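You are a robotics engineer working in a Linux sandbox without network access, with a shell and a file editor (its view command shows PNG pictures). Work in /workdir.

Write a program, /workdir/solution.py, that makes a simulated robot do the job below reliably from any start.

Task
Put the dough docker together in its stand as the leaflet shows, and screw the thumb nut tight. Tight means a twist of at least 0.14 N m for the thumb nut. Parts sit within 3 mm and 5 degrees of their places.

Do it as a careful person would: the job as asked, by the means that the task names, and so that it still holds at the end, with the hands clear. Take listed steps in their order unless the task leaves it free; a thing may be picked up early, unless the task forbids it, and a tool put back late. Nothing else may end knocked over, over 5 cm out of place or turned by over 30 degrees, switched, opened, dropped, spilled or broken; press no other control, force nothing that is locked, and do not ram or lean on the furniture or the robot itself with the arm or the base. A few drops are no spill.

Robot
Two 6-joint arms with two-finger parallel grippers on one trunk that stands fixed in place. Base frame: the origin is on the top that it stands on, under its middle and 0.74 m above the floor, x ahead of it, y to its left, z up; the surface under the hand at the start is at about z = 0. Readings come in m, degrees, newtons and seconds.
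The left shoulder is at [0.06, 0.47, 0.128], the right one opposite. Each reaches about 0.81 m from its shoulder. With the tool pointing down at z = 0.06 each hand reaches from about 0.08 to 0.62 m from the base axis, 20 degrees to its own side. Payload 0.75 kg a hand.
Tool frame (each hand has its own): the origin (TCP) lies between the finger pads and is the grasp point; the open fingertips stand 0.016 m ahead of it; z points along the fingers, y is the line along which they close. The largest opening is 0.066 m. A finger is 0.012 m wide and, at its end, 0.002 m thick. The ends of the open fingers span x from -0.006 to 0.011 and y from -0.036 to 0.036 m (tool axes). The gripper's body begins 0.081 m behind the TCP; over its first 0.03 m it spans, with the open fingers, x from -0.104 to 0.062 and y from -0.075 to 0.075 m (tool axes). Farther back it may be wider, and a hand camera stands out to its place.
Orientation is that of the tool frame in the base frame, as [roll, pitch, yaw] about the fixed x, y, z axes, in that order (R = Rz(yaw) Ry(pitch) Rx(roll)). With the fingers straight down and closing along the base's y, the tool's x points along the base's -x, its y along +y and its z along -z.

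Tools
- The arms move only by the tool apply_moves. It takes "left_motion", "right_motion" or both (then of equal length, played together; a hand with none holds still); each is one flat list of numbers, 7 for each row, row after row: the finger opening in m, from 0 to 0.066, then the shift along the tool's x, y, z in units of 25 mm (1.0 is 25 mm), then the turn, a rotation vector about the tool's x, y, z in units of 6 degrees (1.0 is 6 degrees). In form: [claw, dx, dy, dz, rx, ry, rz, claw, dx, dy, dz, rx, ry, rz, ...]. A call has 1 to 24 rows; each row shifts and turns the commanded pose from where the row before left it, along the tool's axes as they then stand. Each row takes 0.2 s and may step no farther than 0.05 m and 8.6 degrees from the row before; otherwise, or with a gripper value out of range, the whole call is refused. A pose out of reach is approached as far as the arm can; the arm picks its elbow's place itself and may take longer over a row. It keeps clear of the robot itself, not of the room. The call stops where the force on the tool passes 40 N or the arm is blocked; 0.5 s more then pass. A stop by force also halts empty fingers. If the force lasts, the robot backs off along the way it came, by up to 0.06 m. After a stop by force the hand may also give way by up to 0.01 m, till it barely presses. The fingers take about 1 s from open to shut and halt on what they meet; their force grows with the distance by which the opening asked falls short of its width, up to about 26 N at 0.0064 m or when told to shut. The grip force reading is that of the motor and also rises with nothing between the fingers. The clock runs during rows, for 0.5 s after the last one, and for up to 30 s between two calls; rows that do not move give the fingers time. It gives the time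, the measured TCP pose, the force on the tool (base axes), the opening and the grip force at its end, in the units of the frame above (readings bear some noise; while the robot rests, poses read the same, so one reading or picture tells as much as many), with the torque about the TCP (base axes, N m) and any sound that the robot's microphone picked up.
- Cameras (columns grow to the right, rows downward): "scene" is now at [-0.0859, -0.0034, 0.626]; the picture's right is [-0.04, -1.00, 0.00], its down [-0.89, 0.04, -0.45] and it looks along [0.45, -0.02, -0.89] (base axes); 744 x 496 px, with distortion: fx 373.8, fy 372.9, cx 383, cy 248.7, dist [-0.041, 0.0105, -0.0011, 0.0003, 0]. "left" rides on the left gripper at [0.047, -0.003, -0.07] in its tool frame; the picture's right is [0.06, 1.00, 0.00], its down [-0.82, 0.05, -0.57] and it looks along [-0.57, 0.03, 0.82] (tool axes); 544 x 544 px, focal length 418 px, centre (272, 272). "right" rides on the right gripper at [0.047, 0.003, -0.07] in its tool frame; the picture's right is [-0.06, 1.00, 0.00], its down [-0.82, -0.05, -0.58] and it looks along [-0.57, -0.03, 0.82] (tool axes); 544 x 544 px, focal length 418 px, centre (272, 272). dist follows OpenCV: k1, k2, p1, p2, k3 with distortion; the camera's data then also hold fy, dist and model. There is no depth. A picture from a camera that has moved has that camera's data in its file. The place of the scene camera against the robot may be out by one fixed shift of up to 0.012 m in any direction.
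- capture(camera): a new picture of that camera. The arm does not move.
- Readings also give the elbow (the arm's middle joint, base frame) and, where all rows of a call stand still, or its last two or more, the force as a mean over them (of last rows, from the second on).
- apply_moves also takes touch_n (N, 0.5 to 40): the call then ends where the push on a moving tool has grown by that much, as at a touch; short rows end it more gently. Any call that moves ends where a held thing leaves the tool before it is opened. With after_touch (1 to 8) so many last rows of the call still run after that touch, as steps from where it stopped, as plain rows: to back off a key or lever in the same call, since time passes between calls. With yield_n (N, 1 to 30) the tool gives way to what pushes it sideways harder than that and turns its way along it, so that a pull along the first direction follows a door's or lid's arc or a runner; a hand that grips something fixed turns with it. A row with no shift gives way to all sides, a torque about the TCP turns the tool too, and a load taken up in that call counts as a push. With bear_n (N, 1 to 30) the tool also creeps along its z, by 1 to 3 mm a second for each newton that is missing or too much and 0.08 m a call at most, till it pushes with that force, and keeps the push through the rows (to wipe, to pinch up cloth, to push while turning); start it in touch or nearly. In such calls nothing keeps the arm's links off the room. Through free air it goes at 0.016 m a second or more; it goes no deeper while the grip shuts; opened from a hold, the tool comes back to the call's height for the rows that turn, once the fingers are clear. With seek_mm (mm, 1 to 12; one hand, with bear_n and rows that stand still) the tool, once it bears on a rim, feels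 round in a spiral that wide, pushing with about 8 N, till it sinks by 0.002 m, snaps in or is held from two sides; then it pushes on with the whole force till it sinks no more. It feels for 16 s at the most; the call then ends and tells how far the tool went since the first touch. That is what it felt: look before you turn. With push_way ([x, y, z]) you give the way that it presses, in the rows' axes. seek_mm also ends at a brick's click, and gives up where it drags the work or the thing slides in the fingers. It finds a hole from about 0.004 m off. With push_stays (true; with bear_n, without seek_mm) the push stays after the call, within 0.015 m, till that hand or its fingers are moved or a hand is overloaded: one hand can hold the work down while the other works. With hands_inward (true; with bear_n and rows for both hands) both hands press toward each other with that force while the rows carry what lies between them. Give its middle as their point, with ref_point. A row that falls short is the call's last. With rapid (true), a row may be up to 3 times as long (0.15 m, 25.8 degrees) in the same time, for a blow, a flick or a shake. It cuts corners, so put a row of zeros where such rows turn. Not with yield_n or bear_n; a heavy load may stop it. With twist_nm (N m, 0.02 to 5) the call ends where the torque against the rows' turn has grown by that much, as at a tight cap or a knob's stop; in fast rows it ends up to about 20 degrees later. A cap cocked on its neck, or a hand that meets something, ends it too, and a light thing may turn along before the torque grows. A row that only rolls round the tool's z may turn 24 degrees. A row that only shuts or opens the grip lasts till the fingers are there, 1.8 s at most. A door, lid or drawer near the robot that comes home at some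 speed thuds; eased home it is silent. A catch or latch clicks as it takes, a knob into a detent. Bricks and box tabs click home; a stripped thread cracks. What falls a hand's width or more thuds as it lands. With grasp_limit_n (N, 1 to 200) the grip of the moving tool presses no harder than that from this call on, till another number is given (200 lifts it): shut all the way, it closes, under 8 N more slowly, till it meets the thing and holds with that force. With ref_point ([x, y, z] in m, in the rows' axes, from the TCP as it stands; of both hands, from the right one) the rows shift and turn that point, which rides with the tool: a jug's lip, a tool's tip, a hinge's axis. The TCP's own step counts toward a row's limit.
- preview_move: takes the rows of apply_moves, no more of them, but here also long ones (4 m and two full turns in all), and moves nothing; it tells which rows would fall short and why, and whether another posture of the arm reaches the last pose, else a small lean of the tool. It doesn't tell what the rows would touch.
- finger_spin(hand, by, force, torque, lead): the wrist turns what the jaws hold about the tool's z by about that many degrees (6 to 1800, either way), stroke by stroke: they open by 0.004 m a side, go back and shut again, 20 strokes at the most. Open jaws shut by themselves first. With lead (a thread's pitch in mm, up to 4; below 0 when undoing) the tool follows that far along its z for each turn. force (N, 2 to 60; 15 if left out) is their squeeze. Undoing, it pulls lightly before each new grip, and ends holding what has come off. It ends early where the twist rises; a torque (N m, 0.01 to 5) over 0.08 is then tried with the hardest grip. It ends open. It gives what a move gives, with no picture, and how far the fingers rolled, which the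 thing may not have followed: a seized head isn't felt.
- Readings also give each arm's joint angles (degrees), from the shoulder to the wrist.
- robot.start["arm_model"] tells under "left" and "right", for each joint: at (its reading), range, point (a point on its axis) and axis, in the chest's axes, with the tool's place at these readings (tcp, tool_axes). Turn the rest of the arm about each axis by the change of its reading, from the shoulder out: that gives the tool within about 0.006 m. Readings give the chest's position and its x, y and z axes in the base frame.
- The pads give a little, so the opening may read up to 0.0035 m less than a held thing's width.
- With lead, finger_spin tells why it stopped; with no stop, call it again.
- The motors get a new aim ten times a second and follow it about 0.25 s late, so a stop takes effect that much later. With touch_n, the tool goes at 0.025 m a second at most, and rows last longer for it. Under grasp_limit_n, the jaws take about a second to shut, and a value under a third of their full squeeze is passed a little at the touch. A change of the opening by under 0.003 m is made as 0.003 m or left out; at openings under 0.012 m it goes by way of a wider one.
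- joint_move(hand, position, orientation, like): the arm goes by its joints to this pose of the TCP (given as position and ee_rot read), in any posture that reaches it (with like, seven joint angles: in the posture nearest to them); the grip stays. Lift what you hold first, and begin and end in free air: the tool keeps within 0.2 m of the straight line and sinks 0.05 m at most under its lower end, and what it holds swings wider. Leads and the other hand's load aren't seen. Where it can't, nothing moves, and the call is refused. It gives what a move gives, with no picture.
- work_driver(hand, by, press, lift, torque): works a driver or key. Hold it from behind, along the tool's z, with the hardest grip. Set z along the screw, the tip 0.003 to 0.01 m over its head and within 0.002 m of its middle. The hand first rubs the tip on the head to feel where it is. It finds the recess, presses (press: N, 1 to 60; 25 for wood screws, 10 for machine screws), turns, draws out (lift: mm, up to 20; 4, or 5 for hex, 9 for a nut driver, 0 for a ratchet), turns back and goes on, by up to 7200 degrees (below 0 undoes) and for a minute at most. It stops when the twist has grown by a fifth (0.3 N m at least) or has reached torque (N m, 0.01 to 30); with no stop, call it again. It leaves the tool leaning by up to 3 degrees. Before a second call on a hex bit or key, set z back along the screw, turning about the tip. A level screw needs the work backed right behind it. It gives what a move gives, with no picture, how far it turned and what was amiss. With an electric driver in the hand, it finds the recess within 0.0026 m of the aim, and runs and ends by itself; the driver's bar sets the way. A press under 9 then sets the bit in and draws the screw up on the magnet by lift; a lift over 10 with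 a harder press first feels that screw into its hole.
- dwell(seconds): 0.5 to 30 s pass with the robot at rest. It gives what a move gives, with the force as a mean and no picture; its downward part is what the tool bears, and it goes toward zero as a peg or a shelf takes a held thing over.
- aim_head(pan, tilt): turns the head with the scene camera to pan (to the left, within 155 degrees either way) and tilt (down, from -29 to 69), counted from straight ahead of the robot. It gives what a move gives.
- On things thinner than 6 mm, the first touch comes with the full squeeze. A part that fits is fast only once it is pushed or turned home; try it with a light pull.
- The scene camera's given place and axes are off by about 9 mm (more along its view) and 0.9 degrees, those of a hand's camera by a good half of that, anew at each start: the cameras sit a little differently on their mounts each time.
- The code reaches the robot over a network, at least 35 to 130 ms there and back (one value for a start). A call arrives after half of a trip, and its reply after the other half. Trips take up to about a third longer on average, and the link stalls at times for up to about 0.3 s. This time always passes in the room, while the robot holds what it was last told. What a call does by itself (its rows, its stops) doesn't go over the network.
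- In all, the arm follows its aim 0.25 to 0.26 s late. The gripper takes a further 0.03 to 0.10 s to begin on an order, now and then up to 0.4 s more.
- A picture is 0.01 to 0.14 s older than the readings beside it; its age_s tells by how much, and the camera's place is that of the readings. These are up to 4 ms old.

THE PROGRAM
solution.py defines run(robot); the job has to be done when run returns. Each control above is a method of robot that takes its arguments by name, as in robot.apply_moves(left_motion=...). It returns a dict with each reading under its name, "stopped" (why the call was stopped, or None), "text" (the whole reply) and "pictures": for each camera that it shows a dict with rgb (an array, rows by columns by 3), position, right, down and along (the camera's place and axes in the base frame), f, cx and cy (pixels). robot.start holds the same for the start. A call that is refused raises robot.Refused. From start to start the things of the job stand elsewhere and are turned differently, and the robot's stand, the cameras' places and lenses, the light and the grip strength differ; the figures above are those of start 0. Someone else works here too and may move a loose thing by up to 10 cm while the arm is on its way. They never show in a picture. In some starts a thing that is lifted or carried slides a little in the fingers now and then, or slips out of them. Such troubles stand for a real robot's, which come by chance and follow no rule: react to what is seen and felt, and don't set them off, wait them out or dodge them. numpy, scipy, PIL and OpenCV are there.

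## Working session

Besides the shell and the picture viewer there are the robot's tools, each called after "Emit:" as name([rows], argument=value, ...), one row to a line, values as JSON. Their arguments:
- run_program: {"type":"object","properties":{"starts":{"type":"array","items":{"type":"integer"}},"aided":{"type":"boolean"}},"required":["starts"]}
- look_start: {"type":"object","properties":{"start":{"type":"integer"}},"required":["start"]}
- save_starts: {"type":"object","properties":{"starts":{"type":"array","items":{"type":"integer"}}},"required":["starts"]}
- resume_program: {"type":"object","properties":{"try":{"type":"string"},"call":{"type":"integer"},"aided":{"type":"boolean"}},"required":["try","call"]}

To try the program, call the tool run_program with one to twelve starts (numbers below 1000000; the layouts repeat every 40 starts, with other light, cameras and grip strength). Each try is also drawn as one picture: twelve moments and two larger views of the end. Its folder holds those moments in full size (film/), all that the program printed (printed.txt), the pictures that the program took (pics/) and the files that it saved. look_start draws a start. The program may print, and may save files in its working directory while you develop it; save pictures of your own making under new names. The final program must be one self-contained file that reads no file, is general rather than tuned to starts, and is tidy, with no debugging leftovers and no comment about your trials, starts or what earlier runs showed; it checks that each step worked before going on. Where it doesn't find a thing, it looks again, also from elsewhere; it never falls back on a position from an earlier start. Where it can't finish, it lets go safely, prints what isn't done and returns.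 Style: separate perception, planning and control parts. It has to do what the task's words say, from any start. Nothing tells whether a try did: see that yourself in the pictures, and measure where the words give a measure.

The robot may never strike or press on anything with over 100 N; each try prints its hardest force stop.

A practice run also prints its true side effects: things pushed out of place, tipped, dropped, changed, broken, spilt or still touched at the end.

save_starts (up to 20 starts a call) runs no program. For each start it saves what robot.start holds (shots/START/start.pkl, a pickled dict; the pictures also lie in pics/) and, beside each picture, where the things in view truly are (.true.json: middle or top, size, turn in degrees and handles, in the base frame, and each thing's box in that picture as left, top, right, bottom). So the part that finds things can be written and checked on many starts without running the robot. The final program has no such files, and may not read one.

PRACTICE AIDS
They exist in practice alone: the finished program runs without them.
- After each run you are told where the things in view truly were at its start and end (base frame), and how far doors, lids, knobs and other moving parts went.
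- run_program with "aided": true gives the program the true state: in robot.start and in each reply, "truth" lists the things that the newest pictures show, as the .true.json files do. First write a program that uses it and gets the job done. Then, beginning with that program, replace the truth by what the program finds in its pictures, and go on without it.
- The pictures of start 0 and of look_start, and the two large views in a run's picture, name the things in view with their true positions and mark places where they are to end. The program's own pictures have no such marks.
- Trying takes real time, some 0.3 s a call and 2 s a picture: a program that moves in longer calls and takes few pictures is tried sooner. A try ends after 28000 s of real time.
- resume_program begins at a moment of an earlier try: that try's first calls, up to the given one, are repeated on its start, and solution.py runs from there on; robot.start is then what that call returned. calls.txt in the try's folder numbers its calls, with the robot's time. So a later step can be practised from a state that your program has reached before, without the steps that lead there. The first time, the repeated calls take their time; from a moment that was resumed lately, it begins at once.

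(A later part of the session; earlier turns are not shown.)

Emit:
run_program(starts=[832,837,800,802,803,804,807,808,810,811,813,815], aided=false)

```text
start 832: the program ran to its end; ended at 1098 s after 843 calls; force stops 0; side effects: none; picture: runs/033_start832/film.png
truly, at the start (base frame, m): end bush middle [0.151, -0.249, 0.013], turned -65.0 degrees; pin wheel middle [-0.016, 0.253, 0.014], turned 114.0 degrees; spacer ring middle [0.175, -0.186, 0.013], turned -45.0 degrees; pin wheel middle [0.072, 0.287, 0.014], turned -90.0 degrees; spacer ring middle [0.116, -0.302, 0.013], turned 59.0 degrees; pin wheel middle [0.103, 0.147, 0.014], turned 101.0 degrees; spacer ring middle [0.081, -0.21, 0.013], turned -109.0 degrees; pin wheel middle [0.162, 0.287, 0.014], turned -90.0 degrees; spacer ring middle [0.229, -0.159, 0.01], turned 114.0 degrees; pin wheel middle [0.226, 0.153, 0.014], turned -127.0 degrees; end bush middle [-0.023, -0.292, 0.013], turned 118.0 degrees; thumb nut middle [-0.015, -0.2, 0.017], turned 6.0 degrees; dough docker leaflet middle [0.392, 0.003, 0.133], turned -91.0 degrees; docker handle middle [0.167, -0.025, 0.084], turned -90.0 degrees; docker stand middle [0.167, -0.01, 0.045], turned -90.0 degrees; yellow parts board middle [0.107, -0.24, 0.004], turned -90.0 degrees
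truly, at the end (base frame, m): end bush middle [0.168, 0.06, 0.03], turned 161.0 degrees; pin wheel middle [0.168, 0.06, 0.128], turned -119.0 degrees; pin wheel middle [0.168, 0.06, 0.106], turned 10.0 degrees; pin wheel middle [0.167, 0.06, 0.084], turned 172.0 degrees; pin wheel middle [0.168, 0.06, 0.063], turned -150.0 degrees; pin wheel middle [0.168, 0.06, 0.041], turned -87.0 degrees; end bush middle [0.168, 0.06, 0.139], turned 15.0 degrees; thumb nut middle [0.167, 0.06, 0.154], turned -57.0 degrees; blue wheel board middle [0.117, 0.24, 0.004], turned -90.0 degrees; napkin middle [0.312, -0.521, 0.016], its own corners [[0.352, -0.553, 0.001], [0.3, -0.612, 0.016], [0.208, -0.491, 0.001], [0.41, -0.395, 0.001]], 34% lying open; yellow parts board middle [0.107, -0.24, 0.004], turned -90.0 degrees; dough docker leaflet middle [0.392, 0.003, 0.133], turned -91.0 degrees; docker handle middle [0.167, -0.025, 0.084], turned -90.0 degrees; docker stand middle [0.167, -0.01, 0.045], turned -90.0 degrees
Setback: the spacer ring is no longer where it was.
The docker is put together; the nut was tightened with 0.21 N m.

start 837: the program ran to its end; ended at 2501 s after 2035 calls; force stops 0; side effects: none; picture: runs/033_start837/film.png
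truly, at the start (base frame, m): end bush middle [0.259, -0.232, 0.013], turned 113.0 degrees; pin wheel middle [0.031, 0.3, 0.014], turned -19.0 degrees; spacer ring middle [0.137, -0.186, 0.013], turned -27.0 degrees; pin wheel middle [0.049, 0.225, 0.014], turned 12.0 degrees; spacer ring middle [0.05, -0.109, 0.009], turned 27.0 degrees; pin wheel middle [0.165, 0.226, 0.014], turned -86.0 degrees; spacer ring middle [0.022, -0.273, 0.01], turned -115.0 degrees; pin wheel middle [0.214, 0.313, 0.014], turned 41.0 degrees; spacer ring middle [0.228, -0.124, 0.013], turned 126.0 degrees; pin wheel middle [0.24, 0.211, 0.014], turned -94.0 degrees; end bush middle [0.132, -0.109, 0.01], turned 40.0 degrees; thumb nut middle [0.037, -0.192, 0.017], turned -12.0 degrees; docker handle middle [0.217, 0.025, 0.084], turned -90.0 degrees; dough docker leaflet middle [0.445, 0.041, 0.133], turned -83.0 degrees; docker stand middle [0.217, 0.04, 0.045], turned -90.0 degrees; yellow parts board middle [0.156, -0.19, 0.004], turned -88.0 degrees
truly, at the end (base frame, m): end bush middle [0.217, 0.11, 0.03], turned -128.0 degrees; pin wheel middle [0.217, 0.11, 0.115], turned -180.0 degrees; spacer ring middle [0.217, 0.11, 0.082], turned -152.0 degrees; pin wheel middle [0.217, 0.11, 0.137], turned -151.0 degrees; spacer ring middle [0.217, 0.11, 0.104], turned -53.0 degrees; pin wheel middle [0.216, 0.11, 0.093], turned 152.0 degrees; spacer ring middle [0.217, 0.11, 0.126], turned 44.0 degrees; pin wheel middle [0.217, 0.11, 0.05], turned 16.0 degrees; spacer ring middle [0.217, 0.11, 0.061], turned 35.0 degrees; pin wheel middle [0.216, 0.11, 0.072], turned -4.0 degrees; end bush middle [0.217, 0.11, 0.039], turned 16.0 degrees; thumb nut middle [0.038, -0.194, 0.017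], turned -12.0 degrees; blue wheel board middle [0.162, 0.273, 0.004], turned -86.0 degrees; napkin middle [0.362, -0.471, 0.016], its own corners [[0.402, -0.503, 0.001], [0.35, -0.562, 0.016], [0.258, -0.441, 0.001], [0.46, -0.345, 0.001]], 34% lying open; yellow parts board middle [0.157, -0.192, 0.004], turned -88.0 degrees; dough docker leaflet middle [0.445, 0.041, 0.133], turned -83.0 degrees
Setback: the right arm finds no way.
Setback: the right arm finds no way.
Setback: the right arm finds no way.
Setback: the pin wheel does not sit well in the fingers.
Setback: no end bush is to be found.
Setback: no end bush is to be found.
Setback: no end bush is to be found.
Setback: no end bush is to be found.
Setback: no end bush is to be found.
Setback: no end bush is to be found.
Setback: no end bush is to be found.
Setback: no end bush is to be found.
Setback: no end bush is to be found.
Setback: no end bush is to be found.
Setback: no end bush is to be found.
Setback: no end bush is to be found.
Not finished: the end bush could not be put on. Still to be fitted: end bush, thumb nut.

start 800: the program ran to its end; ended at 1157 s after 911 calls; force stops 0; side effects: none; picture: runs/033_start800/film.png
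truly, at the start (base frame, m): end bush middle [0.09, -0.158, 0.009], turned 36.0 degrees; pin wheel middle [-0.022, 0.212, 0.013], turned 72.0 degrees; spacer ring middle [0.133, -0.214, 0.013], turned -12.0 degrees; pin wheel middle [-0.008, 0.302, 0.014], turned 21.0 degrees; spacer ring middle [0.054, -0.313, 0.013], turned -81.0 degrees; pin wheel middle [0.069, 0.164, 0.014], turned 89.0 degrees; spacer ring middle [0.199, -0.312, 0.013], turned 81.0 degrees; pin wheel middle [0.162, 0.287, 0.014], turned -90.0 degrees; spacer ring middle [-0.021, -0.308, 0.01], turned -62.0 degrees; pin wheel middle [0.203, 0.159, 0.014], turned -170.0 degrees; end bush middle [0.073, -0.22, 0.013], turned 73.0 degrees; thumb nut middle [0.008, -0.171, 0.017], turned -114.0 degrees; dough docker leaflet middle [0.389, 0.037, 0.133], turned -87.0 degrees; docker handle middle [0.167, -0.025, 0.084], turned -90.0 degrees; docker stand middle [0.167, -0.01, 0.045], turned -90.0 degrees; yellow parts board middle [0.12, -0.243, 0.004], turned -91.0 degrees
truly, at the end (base frame, m): end bush middle [0.167, 0.061, 0.03], turned 34.0 degrees; pin wheel middle [0.167, 0.061, 0.128], turned -149.0 degrees; pin wheel middle [0.167, 0.061, 0.106], turned 149.0 degrees; pin wheel middle [0.167, 0.061, 0.084], turned -139.0 degrees; pin wheel middle [0.167, 0.061, 0.063], turned 93.0 degrees; pin wheel middle [0.167, 0.061, 0.041], turned -23.0 degrees; end bush middle [0.167, 0.061, 0.139], turned -25.0 degrees; thumb nut middle [0.167, 0.06, 0.154], turned -179.0 degrees; blue wheel board middle [0.117, 0.239, 0.004], turned -90.0 degrees; yellow parts board middle [0.121, -0.244, 0.004], turned -91.0 degrees; napkin middle [0.312, -0.521, 0.016], its own corners [[0.352, -0.553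, 0.001], [0.3, -0.612, 0.016], [0.208, -0.491, 0.001], [0.41, -0.395, 0.001]], 34% lying open; dough docker leaflet middle [0.389, 0.037, 0.133], turned -87.0 degrees; docker handle middle [0.167, -0.024, 0.084], turned -90.0 degrees; docker stand middle [0.167, -0.01, 0.045], turned -90.0 degrees
Setback: the pin wheel does not sit well in the fingers.
While withdrawing: the left arm was stopped: stopped in row 3 (left hand): the held thing left the tool; the commanded pose is now the measured one.
Setback: the fingers missed the pin wheel.
The docker is put together; the nut was tightened with 0.18 N m.

start 802: the program ran to its end; ended at 1131 s after 895 calls; force stops 0; side effects: none; picture: runs/033_start802/film.png
truly, at the start (base frame, m): end bush middle [0.214, -0.292, 0.013], turned 121.0 degrees; pin wheel middle [0.023, 0.208, 0.014], turned -147.0 degrees; spacer ring middle [0.014, -0.327, 0.01], turned 2.0 degrees; pin wheel middle [0.072, 0.287, 0.014], turned -90.0 degrees; spacer ring middle [0.107, -0.159, 0.01], turned 20.0 degrees; pin wheel middle [0.122, 0.165, 0.014], turned 171.0 degrees; spacer ring middle [0.05, -0.242, 0.013], turned -118.0 degrees; pin wheel middle [0.162, 0.287, 0.014], turned -90.0 degrees; spacer ring middle [0.101, -0.314, 0.013], turned -22.0 degrees; pin wheel middle [0.205, 0.193, 0.014], turned -90.0 degrees; end bush middle [0.145, -0.265, 0.013], turned -16.0 degrees; thumb nut middle [0.179, -0.211, 0.017], turned -15.0 degrees; dough docker leaflet middle [0.387, 0.092, 0.133], turned -89.0 degrees; docker handle middle [0.167, -0.025, 0.084], turned -90.0 degrees; docker stand middle [0.167, -0.01, 0.045], turned -90.0 degrees; blue wheel board middle [0.117, 0.24, 0.004], turned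 -90.0 degrees
truly, at the end (base frame, m): end bush middle [0.167, 0.06, 0.03], turned -68.0 degrees; pin wheel middle [0.166, 0.059, 0.128], turned -89.0 degrees; pin wheel middle [0.167, 0.06, 0.106], turned 7.0 degrees; pin wheel middle [0.166, 0.06, 0.084], turned -115.0 degrees; pin wheel middle [0.166, 0.06, 0.063], turned -174.0 degrees; pin wheel middle [0.167, 0.06, 0.041], turned -152.0 degrees; end bush middle [0.166, 0.059, 0.139], turned -125.0 degrees; thumb nut middle [0.167, 0.06, 0.154], turned 68.0 degrees; dough docker leaflet middle [0.387, 0.092, 0.133], turned -89.0 degrees; blue wheel board middle [0.117, 0.24, 0.004], turned -90.0 degrees; yellow parts board middle [0.111, -0.237, 0.004], turned -91.0 degrees; napkin middle [0.312, -0.521, 0.016], its own corners [[0.352, -0.553, 0.001], [0.3, -0.612, 0.016], [0.208, -0.491, 0.001], [0.41, -0.395, 0.001]], 34% lying open; docker handle middle [0.167, -0.025, 0.084], turned -90.0 degrees; docker stand middle [0.167, -0.01, 0.045], turned -90.0 degrees
The docker is put together; the nut was tightened with 0.20 N m.

start 803: the program ran to its end; ended at 1080 s after 863 calls; force stops 0; side effects: none; picture: runs/033_start803/film.png
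truly, at the start (base frame, m): end bush middle [0.187, -0.264, 0.013], turned 92.0 degrees; pin wheel middle [0.057, 0.223, 0.014], turned -84.0 degrees; spacer ring middle [0.215, -0.319, 0.011], turned 37.0 degrees; pin wheel middle [0.279, 0.188, 0.014], turned 96.0 degrees; spacer ring middle [0.03, -0.217, 0.013], turned -132.0 degrees; pin wheel middle [0.145, 0.216, 0.014], turned -90.0 degrees; spacer ring middle [0.097, -0.235, 0.013], turned 154.0 degrees; pin wheel middle [0.212, 0.287, 0.014], turned -90.0 degrees; spacer ring middle [0.263, -0.278, 0.013], turned -19.0 degrees; pin wheel middle [0.024, 0.302, 0.011], turned -131.0 degrees; end bush middle [0.015, -0.157, 0.009], turned 44.0 degrees; thumb nut middle [0.011, -0.31, 0.013], turned 79.0 degrees; docker handle middle [0.217, -0.024, 0.084], turned -90.0 degrees; dough docker leaflet middle [0.434, 0.01, 0.133], turned -87.0 degrees; docker stand middle [0.217, -0.01, 0.045], turned -90.0 degrees; yellow parts board middle [0.157, -0.24, 0.004], turned -90.0 degrees
truly, at the end (base frame, m): pin wheel middle [0.218, 0.06, 0.106], turned -32.0 degrees; pin wheel middle [0.217, 0.06, 0.041], turned -61.0 degrees; pin wheel middle [0.217, 0.06, 0.084], turned 160.0 degrees; pin wheel middle [0.217, 0.06, 0.063], turned -120.0 degrees; pin wheel middle [0.217, 0.06, 0.128], turned 59.0 degrees; end bush middle [0.217, 0.06, 0.139], turned -116.0 degrees; thumb nut middle [0.217, 0.06, 0.154], turned -75.0 degrees; blue wheel board middle [0.167, 0.24, 0.004], turned -90.0 degrees; yellow parts board middle [0.157, -0.24, 0.004], turned -90.0 degrees; docker handle middle [0.217, -0.024, 0.084], turned -90.0 degrees; napkin middle [0.362, -0.521, 0.016], its own corners [[0.403, -0.553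, 0.001], [0.351, -0.612, 0.016], [0.258, -0.491, 0.001], [0.46, -0.395, 0.001]], 34% lying open; dough docker leaflet middle [0.434, 0.01, 0.133], turned -87.0 degrees; docker stand middle [0.217, -0.01, 0.045], turned -90.0 degrees
The docker is put together; the nut was tightened with 0.19 N m.

start 804: the program ran to its end; ended at 1146 s after 900 calls; force stops 0; side effects: none; picture: runs/033_start804/film.png
truly, at the start (base frame, m): end bush middle [0.193, -0.174, 0.013], turned -126.0 degrees; pin wheel middle [-0.002, 0.179, 0.014], turned 59.0 degrees; spacer ring middle [0.028, -0.166, 0.01], turned -109.0 degrees; pin wheel middle [0.155, 0.282, 0.014], turned -110.0 degrees; spacer ring middle [-0.011, -0.201, 0.013], turned -20.0 degrees; pin wheel middle [0.083, 0.149, 0.014], turned 70.0 degrees; spacer ring middle [0.149, -0.325, 0.01], turned 120.0 degrees; pin wheel middle [-0.013, 0.291, 0.014], turned 85.0 degrees; spacer ring middle [0.204, -0.328, 0.01], turned -179.0 degrees; pin wheel middle [0.228, 0.2, 0.014], turned -62.0 degrees; end bush middle [0.01, -0.282, 0.013], turned -88.0 degrees; thumb nut middle [0.048, -0.231, 0.017], turned 156.0 degrees; dough docker leaflet middle [0.389, 0.045, 0.133], turned -90.0 degrees; docker handle middle [0.167, -0.025, 0.084], turned -90.0 degrees; docker stand middle [0.167, -0.01, 0.045], turned -90.0 degrees; yellow parts board middle [0.109, -0.244, 0.004], turned -88.0 degrees
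truly, at the end (base frame, m): end bush middle [0.167, 0.06, 0.03], turned -178.0 degrees; pin wheel middle [0.167, 0.06, 0.106], turned -177.0 degrees; pin wheel middle [0.167, 0.06, 0.041], turned 62.0 degrees; pin wheel middle [0.167, 0.06, 0.084], turned 119.0 degrees; pin wheel middle [0.167, 0.06, 0.128], turned -150.0 degrees; pin wheel middle [0.167, 0.06, 0.063], turned 178.0 degrees; end bush middle [0.167, 0.059, 0.139], turned 179.0 degrees; thumb nut middle [0.167, 0.06, 0.154], turned 121.0 degrees; yellow parts board middle [0.108, -0.251, 0.004], turned -87.0 degrees; dough docker leaflet middle [0.389, 0.045, 0.133], turned -90.0 degrees; blue wheel board middle [0.12, 0.224, 0.004], turned -90.0 degrees; napkin middle [0.312, -0.521, 0.016], its own corners [[0.352, -0.553, 0.001], [0.3, -0.612, 0.016], [0.208, -0.491, 0.001], [0.41, -0.395, 0.001]], 34% lying open; docker handle middle [0.167, -0.025, 0.084], turned -90.0 degrees; docker stand middle [0.167, -0.01, 0.045], turned -90.0 degrees
Setback: the left arm was stopped: stopped in row 19 (left hand): the held thing left the tool; the commanded pose is now the measured one.
The docker is put together; the nut was tightened with 0.21 N m.

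start 807: the program ran to its end; ended at 1133 s after 873 calls; force stops 0; side effects: none; picture: runs/033_start807/film.png
truly, at the start (base frame, m): end bush middle [0.028, -0.21, 0.013], turned 37.0 degrees; pin wheel middle [-0.027, 0.253, 0.011], turned 135.0 degrees; spacer ring middle [0.147, -0.301, 0.013], turned -32.0 degrees; pin wheel middle [0.072, 0.287, 0.014], turned -90.0 degrees; spacer ring middle [0.176, -0.235, 0.013], turned 117.0 degrees; pin wheel middle [0.077, 0.157, 0.014], turned -126.0 degrees; spacer ring middle [0.227, -0.218, 0.013], turned 106.0 degrees; pin wheel middle [0.149, 0.269, 0.014], turned 87.0 degrees; spacer ring middle [0.125, -0.237, 0.013], turned 83.0 degrees; pin wheel middle [0.216, 0.137, 0.011], turned -4.0 degrees; end bush middle [-0.013, -0.317, 0.012], turned 32.0 degrees; thumb nut middle [0.228, -0.158, 0.014], turned -94.0 degrees; dough docker leaflet middle [0.388, 0.08, 0.133], turned -94.0 degrees; docker handle middle [0.167, -0.025, 0.084], turned -90.0 degrees; docker stand middle [0.167, -0.01, 0.045], turned -90.0 degrees; blue wheel board middle [0.117, 0.24, 0.004], turned -90.0 degrees
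truly, at the end (base frame, m): end bush middle [0.167, 0.06, 0.03], turned 18.0 degrees; pin wheel middle [0.167, 0.059, 0.128], turned -90.0 degrees; pin wheel middle [0.167, 0.059, 0.106], turned 2.0 degrees; pin wheel middle [0.167, 0.059, 0.084], turned -61.0 degrees; pin wheel middle [0.166, 0.06, 0.063], turned 30.0 degrees; pin wheel middle [0.167, 0.059, 0.041], turned -3.0 degrees; end bush middle [0.167, 0.059, 0.139], turned -90.0 degrees; thumb nut middle [0.167, 0.059, 0.154], turned -48.0 degrees; dough docker leaflet middle [0.388, 0.08, 0.133], turned -94.0 degrees; blue wheel board middle [0.117, 0.24, 0.004], turned -90.0 degrees; napkin middle [0.312, -0.521, 0.016], its own corners [[0.352, -0.553, 0.001], [0.3, -0.612, 0.016], [0.208, -0.491, 0.001], [0.41, -0.395, 0.001]], 34% lying open; yellow parts board middle [0.107, -0.24, 0.004], turned -90.0 degrees; docker handle middle [0.167, -0.025, 0.084], turned -90.0 degrees; docker stand middle [0.167, -0.01, 0.045], turned -90.0 degrees
Setback: there is no spacer ring where one seemed to lie.
Setback: the left arm was stopped: out of reach.
The docker is put together; the nut was tightened with 0.22 N m.

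start 808: the program ran to its end; ended at 1082 s after 805 calls; force stops 0; side effects: none; picture: runs/033_start808/film.png
truly, at the start (base frame, m): end bush middle [0.183, -0.335, 0.013], turned 87.0 degrees; pin wheel middle [0.032, 0.146, 0.014], turned 94.0 degrees; spacer ring middle [0.064, -0.34, 0.013], turned 72.0 degrees; pin wheel middle [0.107, 0.214, 0.014], turned -105.0 degrees; spacer ring middle [0.203, -0.262, 0.013], turned -115.0 degrees; pin wheel middle [0.128, 0.127, 0.014], turned -67.0 degrees; spacer ring middle [0.091, -0.252, 0.013], turned -164.0 degrees; pin wheel middle [0.193, 0.246, 0.014], turned -89.0 degrees; spacer ring middle [0.11, -0.209, 0.01], turned 135.0 degrees; pin wheel middle [0.029, 0.218, 0.014], turned 94.0 degrees; end bush middle [0.263, -0.315, 0.013], turned -89.0 degrees; thumb nut middle [0.259, -0.246, 0.017], turned -54.0 degrees; docker handle middle [0.217, -0.074, 0.084], turned -90.0 degrees; yellow parts board middle [0.178, -0.289, 0.004], turned -89.0 degrees; dough docker leaflet middle [0.438, -0.075, 0.133], turned -90.0 degrees; docker stand middle [0.217, -0.06, 0.045], turned -90.0 degrees
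truly, at the end (base frame, m): end bush middle [0.218, 0.01, 0.139], turned -97.0 degrees; pin wheel middle [0.218, 0.01, 0.106], turned -121.0 degrees; pin wheel middle [0.218, 0.01, 0.084], turned -30.0 degrees; pin wheel middle [0.218, 0.01, 0.063], turned 4.0 degrees; pin wheel middle [0.217, 0.01, 0.041], turned 177.0 degrees; pin wheel middle [0.218, 0.01, 0.128], turned -121.0 degrees; end bush middle [0.218, 0.01, 0.03], turned 48.0 degrees; thumb nut middle [0.217, 0.01, 0.154], turned 80.0 degrees; yellow parts board middle [0.183, -0.289, 0.004], turned -90.0 degrees; docker handle middle [0.217, -0.075, 0.084], turned -90.0 degrees; blue wheel board middle [0.152, 0.197, 0.004], turned -90.0 degrees; dough docker leaflet middle [0.438, -0.075, 0.133], turned -90.0 degrees; docker stand middle [0.217, -0.06, 0.045], turned -90.0 degrees; napkin middle [0.362, -0.571, 0.016], its own corners [[0.403, -0.603, 0.001], [0.351, -0.662, 0.016], [0.258, -0.541, 0.001], [0.46, -0.445, 0.001]], 34% lying open
The docker is put together; the nut was tightened with 0.19 N m.

start 810: the program ran to its end; ended at 1063 s after 836 calls; force stops 0; side effects: none; picture: runs/033_start810/film.png
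truly, at the start (base frame, m): end bush middle [0.235, -0.251, 0.013], turned 72.0 degrees; pin wheel middle [0.029, 0.193, 0.014], turned -90.0 degrees; spacer ring middle [0.004, -0.319, 0.01], turned 44.0 degrees; pin wheel middle [0.072, 0.287, 0.014], turned -90.0 degrees; spacer ring middle [0.248, -0.184, 0.01], turned -123.0 degrees; pin wheel middle [0.128, 0.161, 0.014], turned -155.0 degrees; spacer ring middle [0.122, -0.278, 0.013], turned -116.0 degrees; pin wheel middle [-0.003, 0.279, 0.014], turned 157.0 degrees; spacer ring middle [0.25, -0.308, 0.005], turned -12.0 degrees; pin wheel middle [0.205, 0.193, 0.014], turned -90.0 degrees; end bush middle [0.006, -0.242, 0.013], turned -97.0 degrees; thumb nut middle [0.182, -0.319, 0.017], turned 109.0 degrees; dough docker leaflet middle [0.39, 0.051, 0.133], turned -92.0 degrees; docker handle middle [0.167, -0.025, 0.084], turned -90.0 degrees; docker stand middle [0.167, -0.01, 0.045], turned -90.0 degrees; yellow parts board middle [0.103, -0.245, 0.004], turned -94.0 degrees
truly, at the end (base frame, m): end bush middle [0.167, 0.06, 0.03], turned -132.0 degrees; pin wheel middle [0.168, 0.06, 0.106], turned 29.0 degrees; pin wheel middle [0.168, 0.059, 0.084], turned 30.0 degrees; pin wheel middle [0.167, 0.059, 0.063], turned -63.0 degrees; pin wheel middle [0.167, 0.06, 0.128], turned -91.0 degrees; pin wheel middle [0.167, 0.06, 0.041], turned -179.0 degrees; end bush middle [0.167, 0.059, 0.139], turned -154.0 degrees; thumb nut middle [0.167, 0.059, 0.154], turned -34.0 degrees; dough docker leaflet middle [0.39, 0.051, 0.133], turned -92.0 degrees; blue wheel board middle [0.117, 0.24, 0.004], turned -90.0 degrees; napkin middle [0.312, -0.521, 0.016], its own corners [[0.352, -0.553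, 0.001], [0.3, -0.612, 0.016], [0.208, -0.491, 0.001], [0.41, -0.395, 0.001]], 34% lying open; yellow parts board middle [0.104, -0.245, 0.004], turned -94.0 degrees; docker handle middle [0.167, -0.025, 0.084], turned -90.0 degrees; docker stand middle [0.167, -0.01, 0.045], turned -90.0 degrees
Setback: there is no pin wheel where one seemed to lie.
The docker is put together; the nut was tightened with 0.20 N m.

start 811: the program ran to its end; ended at 1159 s after 927 calls; force stops 0; side effects: none; picture: runs/033_start811/film.png
truly, at the start (base frame, m): end bush middle [0.105, -0.188, 0.013], turned 55.0 degrees; pin wheel middle [-0.022, 0.197, 0.013], turned -113.0 degrees; spacer ring middle [0.247, -0.298, 0.01], turned 21.0 degrees; pin wheel middle [0.072, 0.287, 0.014], turned -90.0 degrees; spacer ring middle [0.002, -0.32, 0.01], turned 0.0 degrees; pin wheel middle [0.095, 0.183, 0.014], turned -25.0 degrees; spacer ring middle [0.159, -0.175, 0.013], turned 163.0 degrees; pin wheel middle [0.162, 0.287, 0.014], turned -90.0 degrees; spacer ring middle [0.143, -0.326, 0.01], turned -5.0 degrees; pin wheel middle [0.217, 0.21, 0.014], turned -17.0 degrees; end bush middle [0.156, -0.27, 0.013], turned -19.0 degrees; thumb nut middle [-0.036, -0.195, 0.014], turned 97.0 degrees; docker handle middle [0.167, -0.024, 0.084], turned -90.0 degrees; dough docker leaflet middle [0.375, 0.05, 0.133], turned -91.0 degrees; docker stand middle [0.167, -0.01, 0.045], turned -90.0 degrees; blue wheel board middle [0.117, 0.24, 0.004], turned -90.0 degrees
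truly, at the end (base frame, m): end bush middle [0.167, 0.06, 0.139], turned 6.0 degrees; pin wheel middle [0.167, 0.06, 0.128], turned 31.0 degrees; pin wheel middle [0.167, 0.06, 0.106], turned -15.0 degrees; pin wheel middle [0.167, 0.06, 0.084], turned 30.0 degrees; pin wheel middle [0.167, 0.06, 0.063], turned 89.0 degrees; pin wheel middle [0.167, 0.06, 0.041], turned -91.0 degrees; end bush middle [0.167, 0.06, 0.03], turned -175.0 degrees; thumb nut middle [0.167, 0.059, 0.154], turned -20.0 degrees; dough docker leaflet middle [0.375, 0.05, 0.133], turned -91.0 degrees; blue wheel board middle [0.117, 0.24, 0.004], turned -90.0 degrees; yellow parts board middle [0.114, -0.24, 0.004], turned -91.0 degrees; napkin middle [0.312, -0.521, 0.016], its own corners [[0.353, -0.553, 0.001], [0.301, -0.612, 0.016], [0.208, -0.491, 0.001], [0.41, -0.395, 0.001]], 34% lying open; docker handle middle [0.167, -0.025, 0.084], turned -90.0 degrees; docker stand middle [0.167, -0.01, 0.045], turned -90.0 degrees
Setback: the fingers missed the pin wheel.
The docker is put together; the nut was tightened with 0.22 N m.

start 813: the program ran to its end; ended at 1879 s after 1494 calls; force stops 0; side effects: docker nut on the floor; picture: runs/033_start813/film.png
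truly, at the start (base frame, m): end bush middle [0.213, -0.224, 0.013], turned 60.0 degrees; pin wheel middle [-0.002, 0.243, 0.014], turned -58.0 degrees; spacer ring middle [0.07, -0.176, 0.013], turned 108.0 degrees; pin wheel middle [0.077, 0.297, 0.014], turned -93.0 degrees; spacer ring middle [0.051, -0.271, 0.013], turned 103.0 degrees; pin wheel middle [0.118, 0.201, 0.014], turned -93.0 degrees; spacer ring middle [0.238, -0.175, 0.011], turned 84.0 degrees; pin wheel middle [0.151, 0.28, 0.014], turned 56.0 degrees; spacer ring middle [0.102, -0.279, 0.013], turned -118.0 degrees; pin wheel middle [0.204, 0.155, 0.014], turned -93.0 degrees; end bush middle [-0.011, -0.165, 0.01], turned -2.0 degrees; thumb nut middle [0.255, -0.283, 0.013], turned 87.0 degrees; dough docker leaflet middle [0.395, 0.048, 0.133], turned -95.0 degrees; docker handle middle [0.167, -0.024, 0.084], turned -90.0 degrees; docker stand middle [0.167, -0.01, 0.045], turned -90.0 degrees; blue wheel board middle [0.12, 0.248, 0.004], turned -93.0 degrees
truly, at the end (base frame, m): end bush middle [0.167, 0.06, 0.03], turned 170.0 degrees; pin wheel middle [0.167, 0.06, 0.128], turned 100.0 degrees; spacer ring middle [0.168, 0.061, 0.095], turned 86.0 degrees; pin wheel middle [0.168, 0.061, 0.106], turned 30.0 degrees; spacer ring middle [0.167, 0.061, 0.117], turned 51.0 degrees; pin wheel middle [0.167, 0.061, 0.084], turned 2.0 degrees; pin wheel middle [0.167, 0.061, 0.063], turned -175.0 degrees; spacer ring middle [0.167, 0.061, 0.074], turned 131.0 degrees; pin wheel middle [0.167, 0.06, 0.041], turned 3.0 degrees; end bush middle [0.167, 0.06, 0.139], turned -120.0 degrees; thumb nut middle [-0.445, 0.3, -0.727], turned 1.0 degrees; blue wheel board middle [0.12,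 0.253, 0.004], turned -92.0 degrees; dough docker leaflet middle [0.395, 0.048, 0.133], turned -95.0 degrees; napkin middle [0.312, -0.521, 0.016], its own corners [[0.353, -0.553, 0.001], [0.301, -0.612, 0.016], [0.208, -0.491, 0.001], [0.41, -0.395, 0.001]], 34% lying open; yellow parts board middle [0.101, -0.244, 0.004], turned -88.0 degrees; docker handle middle [0.167, -0.024, 0.084], turned -90.0 degrees
Setback: there is no thumb nut where one seemed to lie.
Setback: there is no thumb nut where one seemed to lie.
Setback: there is no thumb nut where one seemed to lie.
Setback: the thumb nut is no longer where it was.
Setback: there is no thumb nut where one seemed to lie.
Setback: there is no thumb nut where one seemed to lie.
Setback: there is no thumb nut where one seemed to lie.
Setback: no thumb nut is to be found.
Setback: there is no thumb nut where one seemed to lie.
Setback: there is no thumb nut where one seemed to lie.
Setback: there is no thumb nut where one seemed to lie.
Not finished: the thumb nut could not be put on. Still to be fitted: thumb nut.

start 815: the program ran to its end; ended at 1164 s after 938 calls; force stops 0; side effects: none; picture: runs/033_start815/film.png
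truly, at the start (base frame, m): end bush middle [0.043, -0.297, 0.013], turned -99.0 degrees; pin wheel middle [0.029, 0.193, 0.014], turned -90.0 degrees; spacer ring middle [0.181, -0.243, 0.013], turned -171.0 degrees; pin wheel middle [0.08, 0.276, 0.014], turned 162.0 degrees; spacer ring middle [-0.034, -0.311, 0.01], turned 94.0 degrees; pin wheel middle [0.117, 0.193, 0.014], turned -90.0 degrees; spacer ring middle [-0.007, -0.254, 0.013], turned 130.0 degrees; pin wheel middle [-0.024, 0.277, 0.012], turned -122.0 degrees; spacer ring middle [0.004, -0.173, 0.013], turned -157.0 degrees; pin wheel middle [0.231, 0.174, 0.014], turned 166.0 degrees; end bush middle [0.185, -0.317, 0.012], turned 8.0 degrees; thumb nut middle [0.234, -0.279, 0.017], turned -71.0 degrees; dough docker leaflet middle [0.384, 0.055, 0.133], turned -91.0 degrees; docker handle middle [0.167, -0.024, 0.084], turned -90.0 degrees; docker stand middle [0.167, -0.01, 0.045], turned -90.0 degrees; yellow parts board middle [0.107, -0.24, 0.004], turned -90.0 degrees
truly, at the end (base frame, m): end bush middle [0.167, 0.06, 0.139], turned -173.0 degrees; pin wheel middle [0.167, 0.06, 0.106], turned 58.0 degrees; pin wheel middle [0.167, 0.06, 0.084], turned -121.0 degrees; pin wheel middle [0.167, 0.06, 0.063], turned -3.0 degrees; pin wheel middle [0.167, 0.06, 0.128], turned 30.0 degrees; pin wheel middle [0.167, 0.06, 0.041], turned 90.0 degrees; end bush middle [0.167, 0.06, 0.03], turned -136.0 degrees; thumb nut middle [0.167, 0.06, 0.154], turned 106.0 degrees; dough docker leaflet middle [0.384, 0.055, 0.133], turned -91.0 degrees; blue wheel board middle [0.118, 0.24, 0.004], turned -90.0 degrees; yellow parts board middle [0.107, -0.24, 0.004], turned -90.0 degrees;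 napkin middle [0.312, -0.521, 0.016], its own corners [[0.353, -0.553, 0.001], [0.301, -0.612, 0.016], [0.208, -0.491, 0.001], [0.41, -0.395, 0.001]], 34% lying open; docker handle middle [0.167, -0.025, 0.084], turned -90.0 degrees; docker stand middle [0.167, -0.01, 0.045], turned -90.0 degrees
Setback: there is no spacer ring where one seemed to lie.
Setback: the pin wheel does not sit well in the fingers.
The docker is put together; the nut was tightened with 0.20 N m.
```

```bash
cd /workdir/runs; head -120 033_start837/say.txt | grep -v settle | cut -c1-220
```

```text
4 #-1   sync left [ 0.04 -0.12  0.59 -0.41 -0.38 -0.02]
7 #-1   sync right [-0.14 -0.05  0.22 -0.2   0.03 -0.26]
54 #8   sync left [-0.12 -0.01  0.08  0.    0.02 -0.52]
100 #17   sync right [-0.06 -0.03 -0.05  0.    0.08 -0.06]
100 #18 cal {'left': 0.97, 'right': 0.92} 18
100 #19 ===== 0 end bush [ 263.  -231.5   14. ] s0.41 loose 12
114 #21 inspect right [ 265.3 -231.7   12.4] off [ 2.3 -0.2 -1.6] tilt 0 s0.83 2
117 #21   grasp True 48.0 [ 65.   7. 120. -22.  65. -59.]
118 #22   again [-1.1 -0.2 -1.7] s0.89
124 #22   gap 31.3 expect p[ 2.9  0.3 14.9] lean 24.5 roll 0.0 s0.00
127 #23   held p[ 3.4 -0.  16. ] lean 25.7 roll 0.5 s0.83 gap 30.8
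136 #23 at axle [ 71.  24.  67.   8.  66. 162.] [array([20., -3., 51.]), array([12., 23., 48.])]
137 #24   held p[ 3.6 -0.  15.4] lean 26.4 roll -0.4 s0.74 gap 30.8
137 #24   tip [0.9 0.2 0. ] 52.9
140 #25   held p[ 3.5  0.  15.5] lean 27.0 roll -0.3 s0.72 gap 30.8
140 #25   tip [1.1 0.1 0. ] 54.1
149 #25   hover [-0.8  0.1 -4.2]
150 #25   down [0.3 0.8 4.6] [-4.5, -10.0, -1.7]
151 #25   down [0.3 0.6 9.9] [3.3, 6.6, 3.3]
152 #25   down [ 1.   0.4 14.6] [2.0, 5.9, 3.4]
153 #25   down [-0.4  0.7 19. ] [2.4, 6.8, 3.6]
154 #26   held p[ 3.6 -0.  15.4] lean 26.3 roll -0.6 s0.81 gap 30.8
154 #26   on [  0.4  -0.7 -18.8] tilt 1.2 []
158 #26 SETBACK the right arm finds no way 
163 #26   sync right [-0.27 -0.18  0.41  0.1   0.17 -0.36]
163 #27 COUNT [0.37, 0.09]
163 #28 ===== 0 end bush [ 134.  -105.5   14. ] s0.37 loose 11
174 #30 inspect right [ 135.7 -107.2    8.8] off [ 1.7 -1.7 -5.2] tilt 23 s0.80 2
183 #30   grasp True 48.0 [ 72.   1. 128.  16.  37. 144.]
184 #31   again [ 0.   0.  -0.2] s0.79
190 #31   gap 31.6 expect p[ 2.7  0.4 12.5] lean 42.3 roll 0.6 s0.00
193 #32   held p[ 6.8 -0.  15.1] lean 38.4 roll 0.9 s0.92 gap 30.8
196 #32 at axle [ 73.  17.  83.  15.  45. 154.] [array([ 7., 29., 47.]), array([  7., -31.,  46.])]
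197 #33   held p[ 6.9 -0.  14.9] lean 38.2 roll 1.0 s0.84 gap 30.8
197 #33   tip [1.1 0.8 0. ] 31.6
200 #33   hover [-0.2  0.4 -4.6]
201 #33   down [ 0.3 -0.1  2.1] [-0.3, -2.4, 2.7]
202 #33   down [-0.3 -0.1  8.2] [0.0, 1.4, 4.1]
203 #33   down [-0.1  0.4 14.9] [-0.5, -0.3, 2.4]
204 #33   down [-0.3 -0.4 20.1] [-1.4, -3.6, 2.1]
205 #34   held p[ 6.9 -0.  15. ] lean 39.9 roll 0.8 s0.69 gap 30.8
205 #34   on [  0.3   0.4 -20.2] tilt 4.6 []
209 #34 SETBACK the right arm finds no way 
214 #34   sync right [-0.13 -0.16  0.17 -0.1   0.09 -0.54]
214 #35 COUNT []
214 #36 ===== 1 pin wheel [218.  317.5  14. ] s0.21 loose 10
225 #38 inspect left [218.  315.3  14.2] off [ 0.  -2.2  0.2] tilt 0 s0.71 2
229 #38   grasp True 66.0 [  47.  -35.  146.   -0.   55. -166.]
232 #39   again [-0.3 -0.2  1.1] s0.68
236 #39   gap 49.7 expect p[ 3.6  0.3 12.1] lean 14.7 roll -0.0 s0.00
242 #40   held p[ 2.6  0.3 12.3] lean 16.1 roll -0.0 s0.67 gap 49.4
244 #40 at axle [  68.  -12.  112.   -3.   65. -156.] [array([30., 14., 47.]), array([33., -4., 48.])]
245 #41   held p[ 2.5  0.2 12.4] lean 16.5 roll 0.7 s0.62 gap 49.4
245 #41   tip [-0.7 -1.4  0. ] 14.7
248 #42   held p[ 2.4  0.2 12.6] lean 17.1 roll 1.0 s0.60 gap 49.4
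248 #42   tip [-1.  -1.8  0. ] 29.3
254 #42   hover [-0.2  0.9 -3.3]
255 #42   down [1.1 0.2 3.5] [2.7, -4.3, 2.5]
256 #42   down [ 0.3 -0.2 11.4] [2.2, -6.0, 2.1]
257 #42   down [ 0.5 -0.1 17.7] [1.0, -3.5, 2.6]
258 #43   held p[ 2.3  0.  12.9] lean 18.0 roll 0.7 s0.57 gap 49.4
258 #43   on [ -0.3   0.1 -18.1] tilt 0.8 []
266 #44 stack [-0.4  1.3  3.5] s0.43 sight 31
271 #44   sync left [-0.07 -0.2   0.02 -0.   -0.02  0.23]
271 #45 ===== 2 spacer ring [ 233. -125.   14.] s0.49 loose 9
281 #47 inspect right [ 233.1 -124.9   12.9] off [ 0.1  0.1 -1.1] tilt 0 s0.82 2
286 #47   grasp True 37.0 [ 49.  18. 103.  26.  70.  56.]
287 #48   again [-0.4  0.8  0.1] s0.89
292 #48   gap 19.7 expect p[ 2.9 -0.4 14.5] lean 24.4 roll 0.6 s0.00
296 #49   held p[ 2.1 -0.1 15.5] lean 23.9 roll 0.6 s0.89 gap 19.2
300 #49 at axle [ 73.  28.  59.   7.  71. 164.] [array([11.,  8., 47.]), array([  9., -12.,  46.])]
301 #50   held p[ 2.1 -0.1 14.9] lean 24.2 roll 0.6 s0.85 gap 19.2
301 #50   tip [1.3 0.2 0. ] 45.8
308 #50   hover [ 0.6 -0.5 -2.5]
308 #50   down [-0.7 -0.2  1.3] [-0.5, -0.7, 2.0]
310 #50   down [1.3 1.1 9.2] [-4.8, -14.2, -3.5]
310 #50   down [ 0.2 -1.3  9.6] [3.7, 11.3, 3.5]
311 #50   down [-0.   0.1 17.8] [2.9, 10.8, 4.0]
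312 #51   held p[ 2.1 -0.  14.9] lean 24.0 roll 0.7 s0.72 gap 19.2
312 #51   on [  0.1  -0.2 -17.7] tilt 2.3 []
326 #52 stack [-1.2  2.8  4.6] s0.60 sight 31
331 #52   sync right [-0.19 -0.08  0.17 -0.    0.    0.01]
331 #53 ===== 3 pin wheel [245.  215.5  14. ] s0.19 loose 8
342 #55 inspect left [243.6 212.9  14.1] off [-1.4 -2.6  0.1] tilt 0 s0.70 2
344 #55   grasp True 66.0 [ 52.   6. 107.   6.  82.   2.]
348 #56   again [ 0.5 -0.1  0.3] s0.70
354 #56   gap 50.0 expect p[ 3.1 -0.4 11.8] lean 14.6 roll -1.6 s0.00
359 #57   held p[ 3.3 -0.  12.8] lean 15.3 roll -2.4 s0.73 gap 49.7
364 #57 at axle [  70.  -11.  111.   -5.   67. -153.] [array([30., 16., 46.]), array([34., -2., 48.])]
366 #58   held p[ 3.2 -0.  12.9] lean 15.5 roll -2.2 s0.65 gap 49.7
366 #58   tip [-0.9 -1.4  0. ] 19.5
```

```bash
cd /workdir/runs; grep -n "=====" 033_start813/say.txt | cut -c1-200; awk '/===== 11/{f=1} f' 033_start813/say.txt | grep -v settle | cut -c1-220 | head -120
```

```text
6:98 #19 ===== 0 end bush [ 207.5 -225.5   14. ] s0.57 loose 12
32:170 #28 ===== 1 pin wheel [204.5 152.5  14. ] s0.47 loose 11
57:231 #37 ===== 2 spacer ring [ 233.  -177.5   14. ] s0.49 loose 10
78:299 #45 ===== 3 pin wheel [152.  278.5  14. ] s0.88 loose 9
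104:360 #53 ===== 4 spacer ring [  95.  -279.5   14. ] s0.49 loose 8
131:425 #62 ===== 5 pin wheel [117.5 199.   14. ] s0.87 loose 7
153:483 #70 ===== 6 spacer ring [  65. -176.   14.] s0.46 loose 6
174:534 #78 ===== 7 pin wheel [ 78.5 295.   14. ] s0.86 loose 5
198:593 #86 ===== 8 spacer ring [  45.5 -270.5   14. ] s0.48 loose 4
225:649 #94 ===== 9 pin wheel [ -1.  242.5  14. ] s0.43 loose 3
236:680 #99 ===== 9 pin wheel [138.5 271.   14. ] s0.88 loose 3
263:741 #107 ===== 10 end bush [ -19.  -159.5   14. ] s0.25 loose 2
277:782 #112 ===== 10 end bush [ 150.5 -230.    14. ] s0.57 loose 2
303:838 #120 ===== 11 thumb nut [ 246.5 -285.5   14. ] s0.26 loose 1
329:954 #141 ===== 11 thumb nut [  74.  -159.5   14. ] s0.08 loose 0
335:1020 #153 ===== 11 thumb nut [ 222.5 -156.5   14. ] s0.07 loose 0
341:1087 #165 ===== 11 thumb nut [ 185. -155.   14.] s0.04 loose 0
348:1207 #187 ===== 11 thumb nut [ 230.  -315.5   14. ] s0.03 loose 0
357:1329 #207 ===== 11 thumb nut [ 227.  -288.5   14. ] s0.03 loose 0
364:1449 #229 ===== 11 thumb nut [ 228.5 -315.5   14. ] s0.04 loose 0
371:1551 #246 ===== 11 thumb nut [ 155.  -165.5   14. ] s0.04 loose 0
381:1727 #278 ===== 11 thumb nut [  72.5 -159.5   14. ] s0.08 loose 0
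387:1795 #290 ===== 11 thumb nut [ 222.5 -156.5   14. ] s0.07 loose 0
393:1863 #302 ===== 11 thumb nut [ 185. -155.   14.] s0.03 loose 0
838 #120 ===== 11 thumb nut [ 246.5 -285.5   14. ] s0.26 loose 1
850 #122 inspect right [ 250.  -285.1   11.5] off [ 3.5  0.4 -2.5] tilt 87 s0.75 2
854 #122   grasp True 42.0 [  27.   20.  110.   21.   87. -163.]
855 #123   again [ 1.2 -0.7 -1. ] s0.87
859 #123   gap 25.5 expect p[ 3.6 -0.6 11.9] lean 41.2 roll -0.2 s0.00
863 #124   held p[ 3.4 -0.  12.6] lean 43.5 roll 0.7 s0.72 gap 24.8
874 #124 at axle [ 73.   4. 103.  34.  37. 124.] [array([ 4., 28., 53.]), array([  4., -29.,  52.])]
875 #125   held p[ 3.3 -0.1 12.7] lean 44.4 roll -1.8 s0.76 gap 24.8
875 #125   tip [-1.4  3.4  0. ] 30.6
879 #126   held p[ 3.2 -0.1 13.1] lean 45.5 roll 1.3 s0.83 gap 24.8
879 #126   tip [0.5 2.5 0. ] 12.0
883 #126   hover [-0.3 -0.1 -2.6]
884 #126   down [-0.2 -0.   2.6] [2.6, 5.6, 4.8]
885 #126   down [ 0.4 -1.1  2.6] [2.8, 5.4, 6.8]
886 #126   down [ 0.3 -1.   2.6] [3.2, 5.8, 6.5]
887 #127   held p[ 3.2 -0.  13.1] lean 45.7 roll 0.2 s0.69 gap 24.8
887 #127   on [ 0.3  0.  -2.7] tilt 2.1 []
892 #128 stack [-0.  -4.9 -0. ] s0.28 sight 23
896 #129 stack [-3.   3.5  0.9] s0.36 sight 23
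898 #130 stack [ 3.7 -3.8  2.6] s0.38 sight 10
902 #130   sync right [-0.21 -0.12  0.26 -0.1   0.06 -0.23]
902 #131 COUNT []
902 #132 SEARCH thumb nut
954 #141   sync left [-0.57 -0.17  0.25  0.1   0.02 -0.06]
954 #141 ===== 11 thumb nut [  74.  -159.5   14. ] s0.08 loose 0
962 #143 inspect right [  65.1 -160.5   20.7] off [-8.9 -1.   6.7] tilt 86 s0.33 0
962 #143 SETBACK there is no thumb nut where one seemed to lie 
969 #143   sync right [-0.04  0.06 -0.18 -0.2   0.12 -0.07]
969 #144 SEARCH thumb nut
1020 #153   sync left [-0.32 -0.39  0.75  0.2  -0.06  0.31]
1020 #153 ===== 11 thumb nut [ 222.5 -156.5   14. ] s0.07 loose 0
1032 #155 inspect right [ 212.2 -168.3   27.1] off [-10.3 -11.8  13.1] tilt 63 s0.36 0
1032 #155 SETBACK there is no thumb nut where one seemed to lie 
1038 #155   sync right [-0.06  0.   -0.16 -0.    0.15  0.04]
1038 #156 SEARCH thumb nut
1087 #165   sync left [-0.33 -0.21  0.31  0.    0.01  0.27]
1087 #165 ===== 11 thumb nut [ 185. -155.   14.] s0.04 loose 0
1098 #167 inspect right [ 191.7 -149.3   16.6] off [6.7 5.7 2.6] tilt 0 s0.23 0
1098 #167 SETBACK there is no thumb nut where one seemed to lie 
1103 #167   sync right [-0.02 -0.04 -0.43 -0.1   0.26  0.46]
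1103 #168 SEARCH thumb nut
1170 #180   sync left [ 0.03  0.03 -0.13 -0.    0.2   0.13]
1207 #187   sync right [ 0.32  0.05 -0.34 -0.3   0.09 -0.23]
1207 #187 ===== 11 thumb nut [ 230.  -315.5   14. ] s0.03 loose 0
1216 #189 inspect right [ 222.9 -303.     2.4] off [ -7.1  12.5 -11.6] tilt 85 s0.48 0
1230 #189   grasp False 52.0 [ 72. -13. 145. -33.  47. -69.]
1231 #190   again [ 1.1 -1.8 -0.8] s0.38
1231 #190 SETBACK the thumb nut is no longer where it was 
1237 #190   sync right [-0.04  0.01 -0.1   0.    0.2   0.06]
1237 #191 SEARCH thumb nut
1304 #203   sync left [ 0.02  0.02 -0.08  0.    0.06  0.02]
1329 #207   sync right [ 0.14 -0.03 -0.07 -0.3  -0.   -0.1 ]
1329 #207 ===== 11 thumb nut [ 227.  -288.5   14. ] s0.03 loose 0
1338 #209 inspect right [ 222.7 -302.4    5.1] off [ -4.3 -13.9  -8.9] tilt 86 s0.38 0
1338 #209 SETBACK there is no thumb nut where one seemed to lie 
1344 #209   sync right [-0.02  0.15 -0.32  0.    0.17  0.08]
1344 #210 SEARCH thumb nut
1412 #222   sync left [ 0.02  0.02 -0.08 -0.    0.06  0.02]
1449 #229   sync right [ 0.02 -0.02 -0.08 -0.1  -0.   -0.3 ]
1449 #229 ===== 11 thumb nut [ 228.5 -315.5   14. ] s0.04 loose 0
1458 #231 inspect right [ 216.2 -310.7   32. ] off [-12.3   4.8  18. ] tilt 62 s0.29 1
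1458 #231 SETBACK there is no thumb nut where one seemed to lie 
1464 #231   sync right [-0.44  0.01 -0.08  0.1   0.08 -0.43]
1464 #232 SEARCH thumb nut
1531 #244   sync left [ 0.02  0.02 -0.08  0.    0.06  0.12]
1551 #246   sync right [-0.03 -0.02 -0.04  0.    0.16  0.07]
1551 #246 ===== 11 thumb nut [ 155.  -165.5   14. ] s0.04 loose 0
1563 #248 inspect right [ 163.7 -173.7   32.7] off [ 8.7 -8.2 18.7] tilt 88 s0.25 0
1563 #248 SETBACK there is no thumb nut where one seemed to lie 
1569 #248   sync right [-0.33 -0.01 -0.23 -0.    0.23  0.07]
1569 #249 SEARCH thumb nut
1636 #261   sync left [-0.03  0.02 -0.11 -0.    0.1  -0.13]
1700 #273   sync right [ 0.06  0.06 -0.34  0.    0.29  0.26]
1700 #273 SETBACK no thumb nut is to be found 
1700 #274 SEARCH thumb nut
1727 #278   sync left [-0.36 -0.03  0.05  0.1   0.38 -0.05]
1727 #278 ===== 11 thumb nut [  72.5 -159.5   14. ] s0.08 loose 0
1738 #280 inspect right [  60.6 -159.5   15. ] off [-11.9  -0.    1. ] tilt 74 s0.26 0
1738 #280 SETBACK there is no thumb nut where one seemed to lie 
1744 #280   sync right [-0.03 -0.04  0.19 -0.   -0.25 -0.03]
1744 #281 SEARCH thumb nut
1795 #290   sync left [ 0.02 -0.19  0.14  0.    0.04  0.42]
1795 #290 ===== 11 thumb nut [ 222.5 -156.5   14. ] s0.07 loose 0
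1807 #292 inspect right [ 216.8 -167.9   28.2] off [ -5.7 -11.4  14.2] tilt 91 s0.30 0
1807 #292 SETBACK there is no thumb nut where one seemed to lie 
1813 #292   sync right [-0.16  0.   -0.58 -0.    0.48  0.24]
1813 #293 SEARCH thumb nut
1863 #302   sync left [-0.01 -0.16  0.25  0.   -0.09  0.19]
1863 #302 ===== 11 thumb nut [ 185. -155.   14.] s0.03 loose 0
1873 #304 inspect right [ 178.  -146.6    8.6] off [-7.   8.4 -5.4] tilt 0 s0.22 0
1873 #304 SETBACK there is no thumb nut where one seemed to lie 
1873 #304 GAVE UP the thumb nut could not be put on 
1879 #304   sync right [-0.17 -0.15 -0.13 -0.    0.17  0.03]
1879 #304 END cpu 147
```

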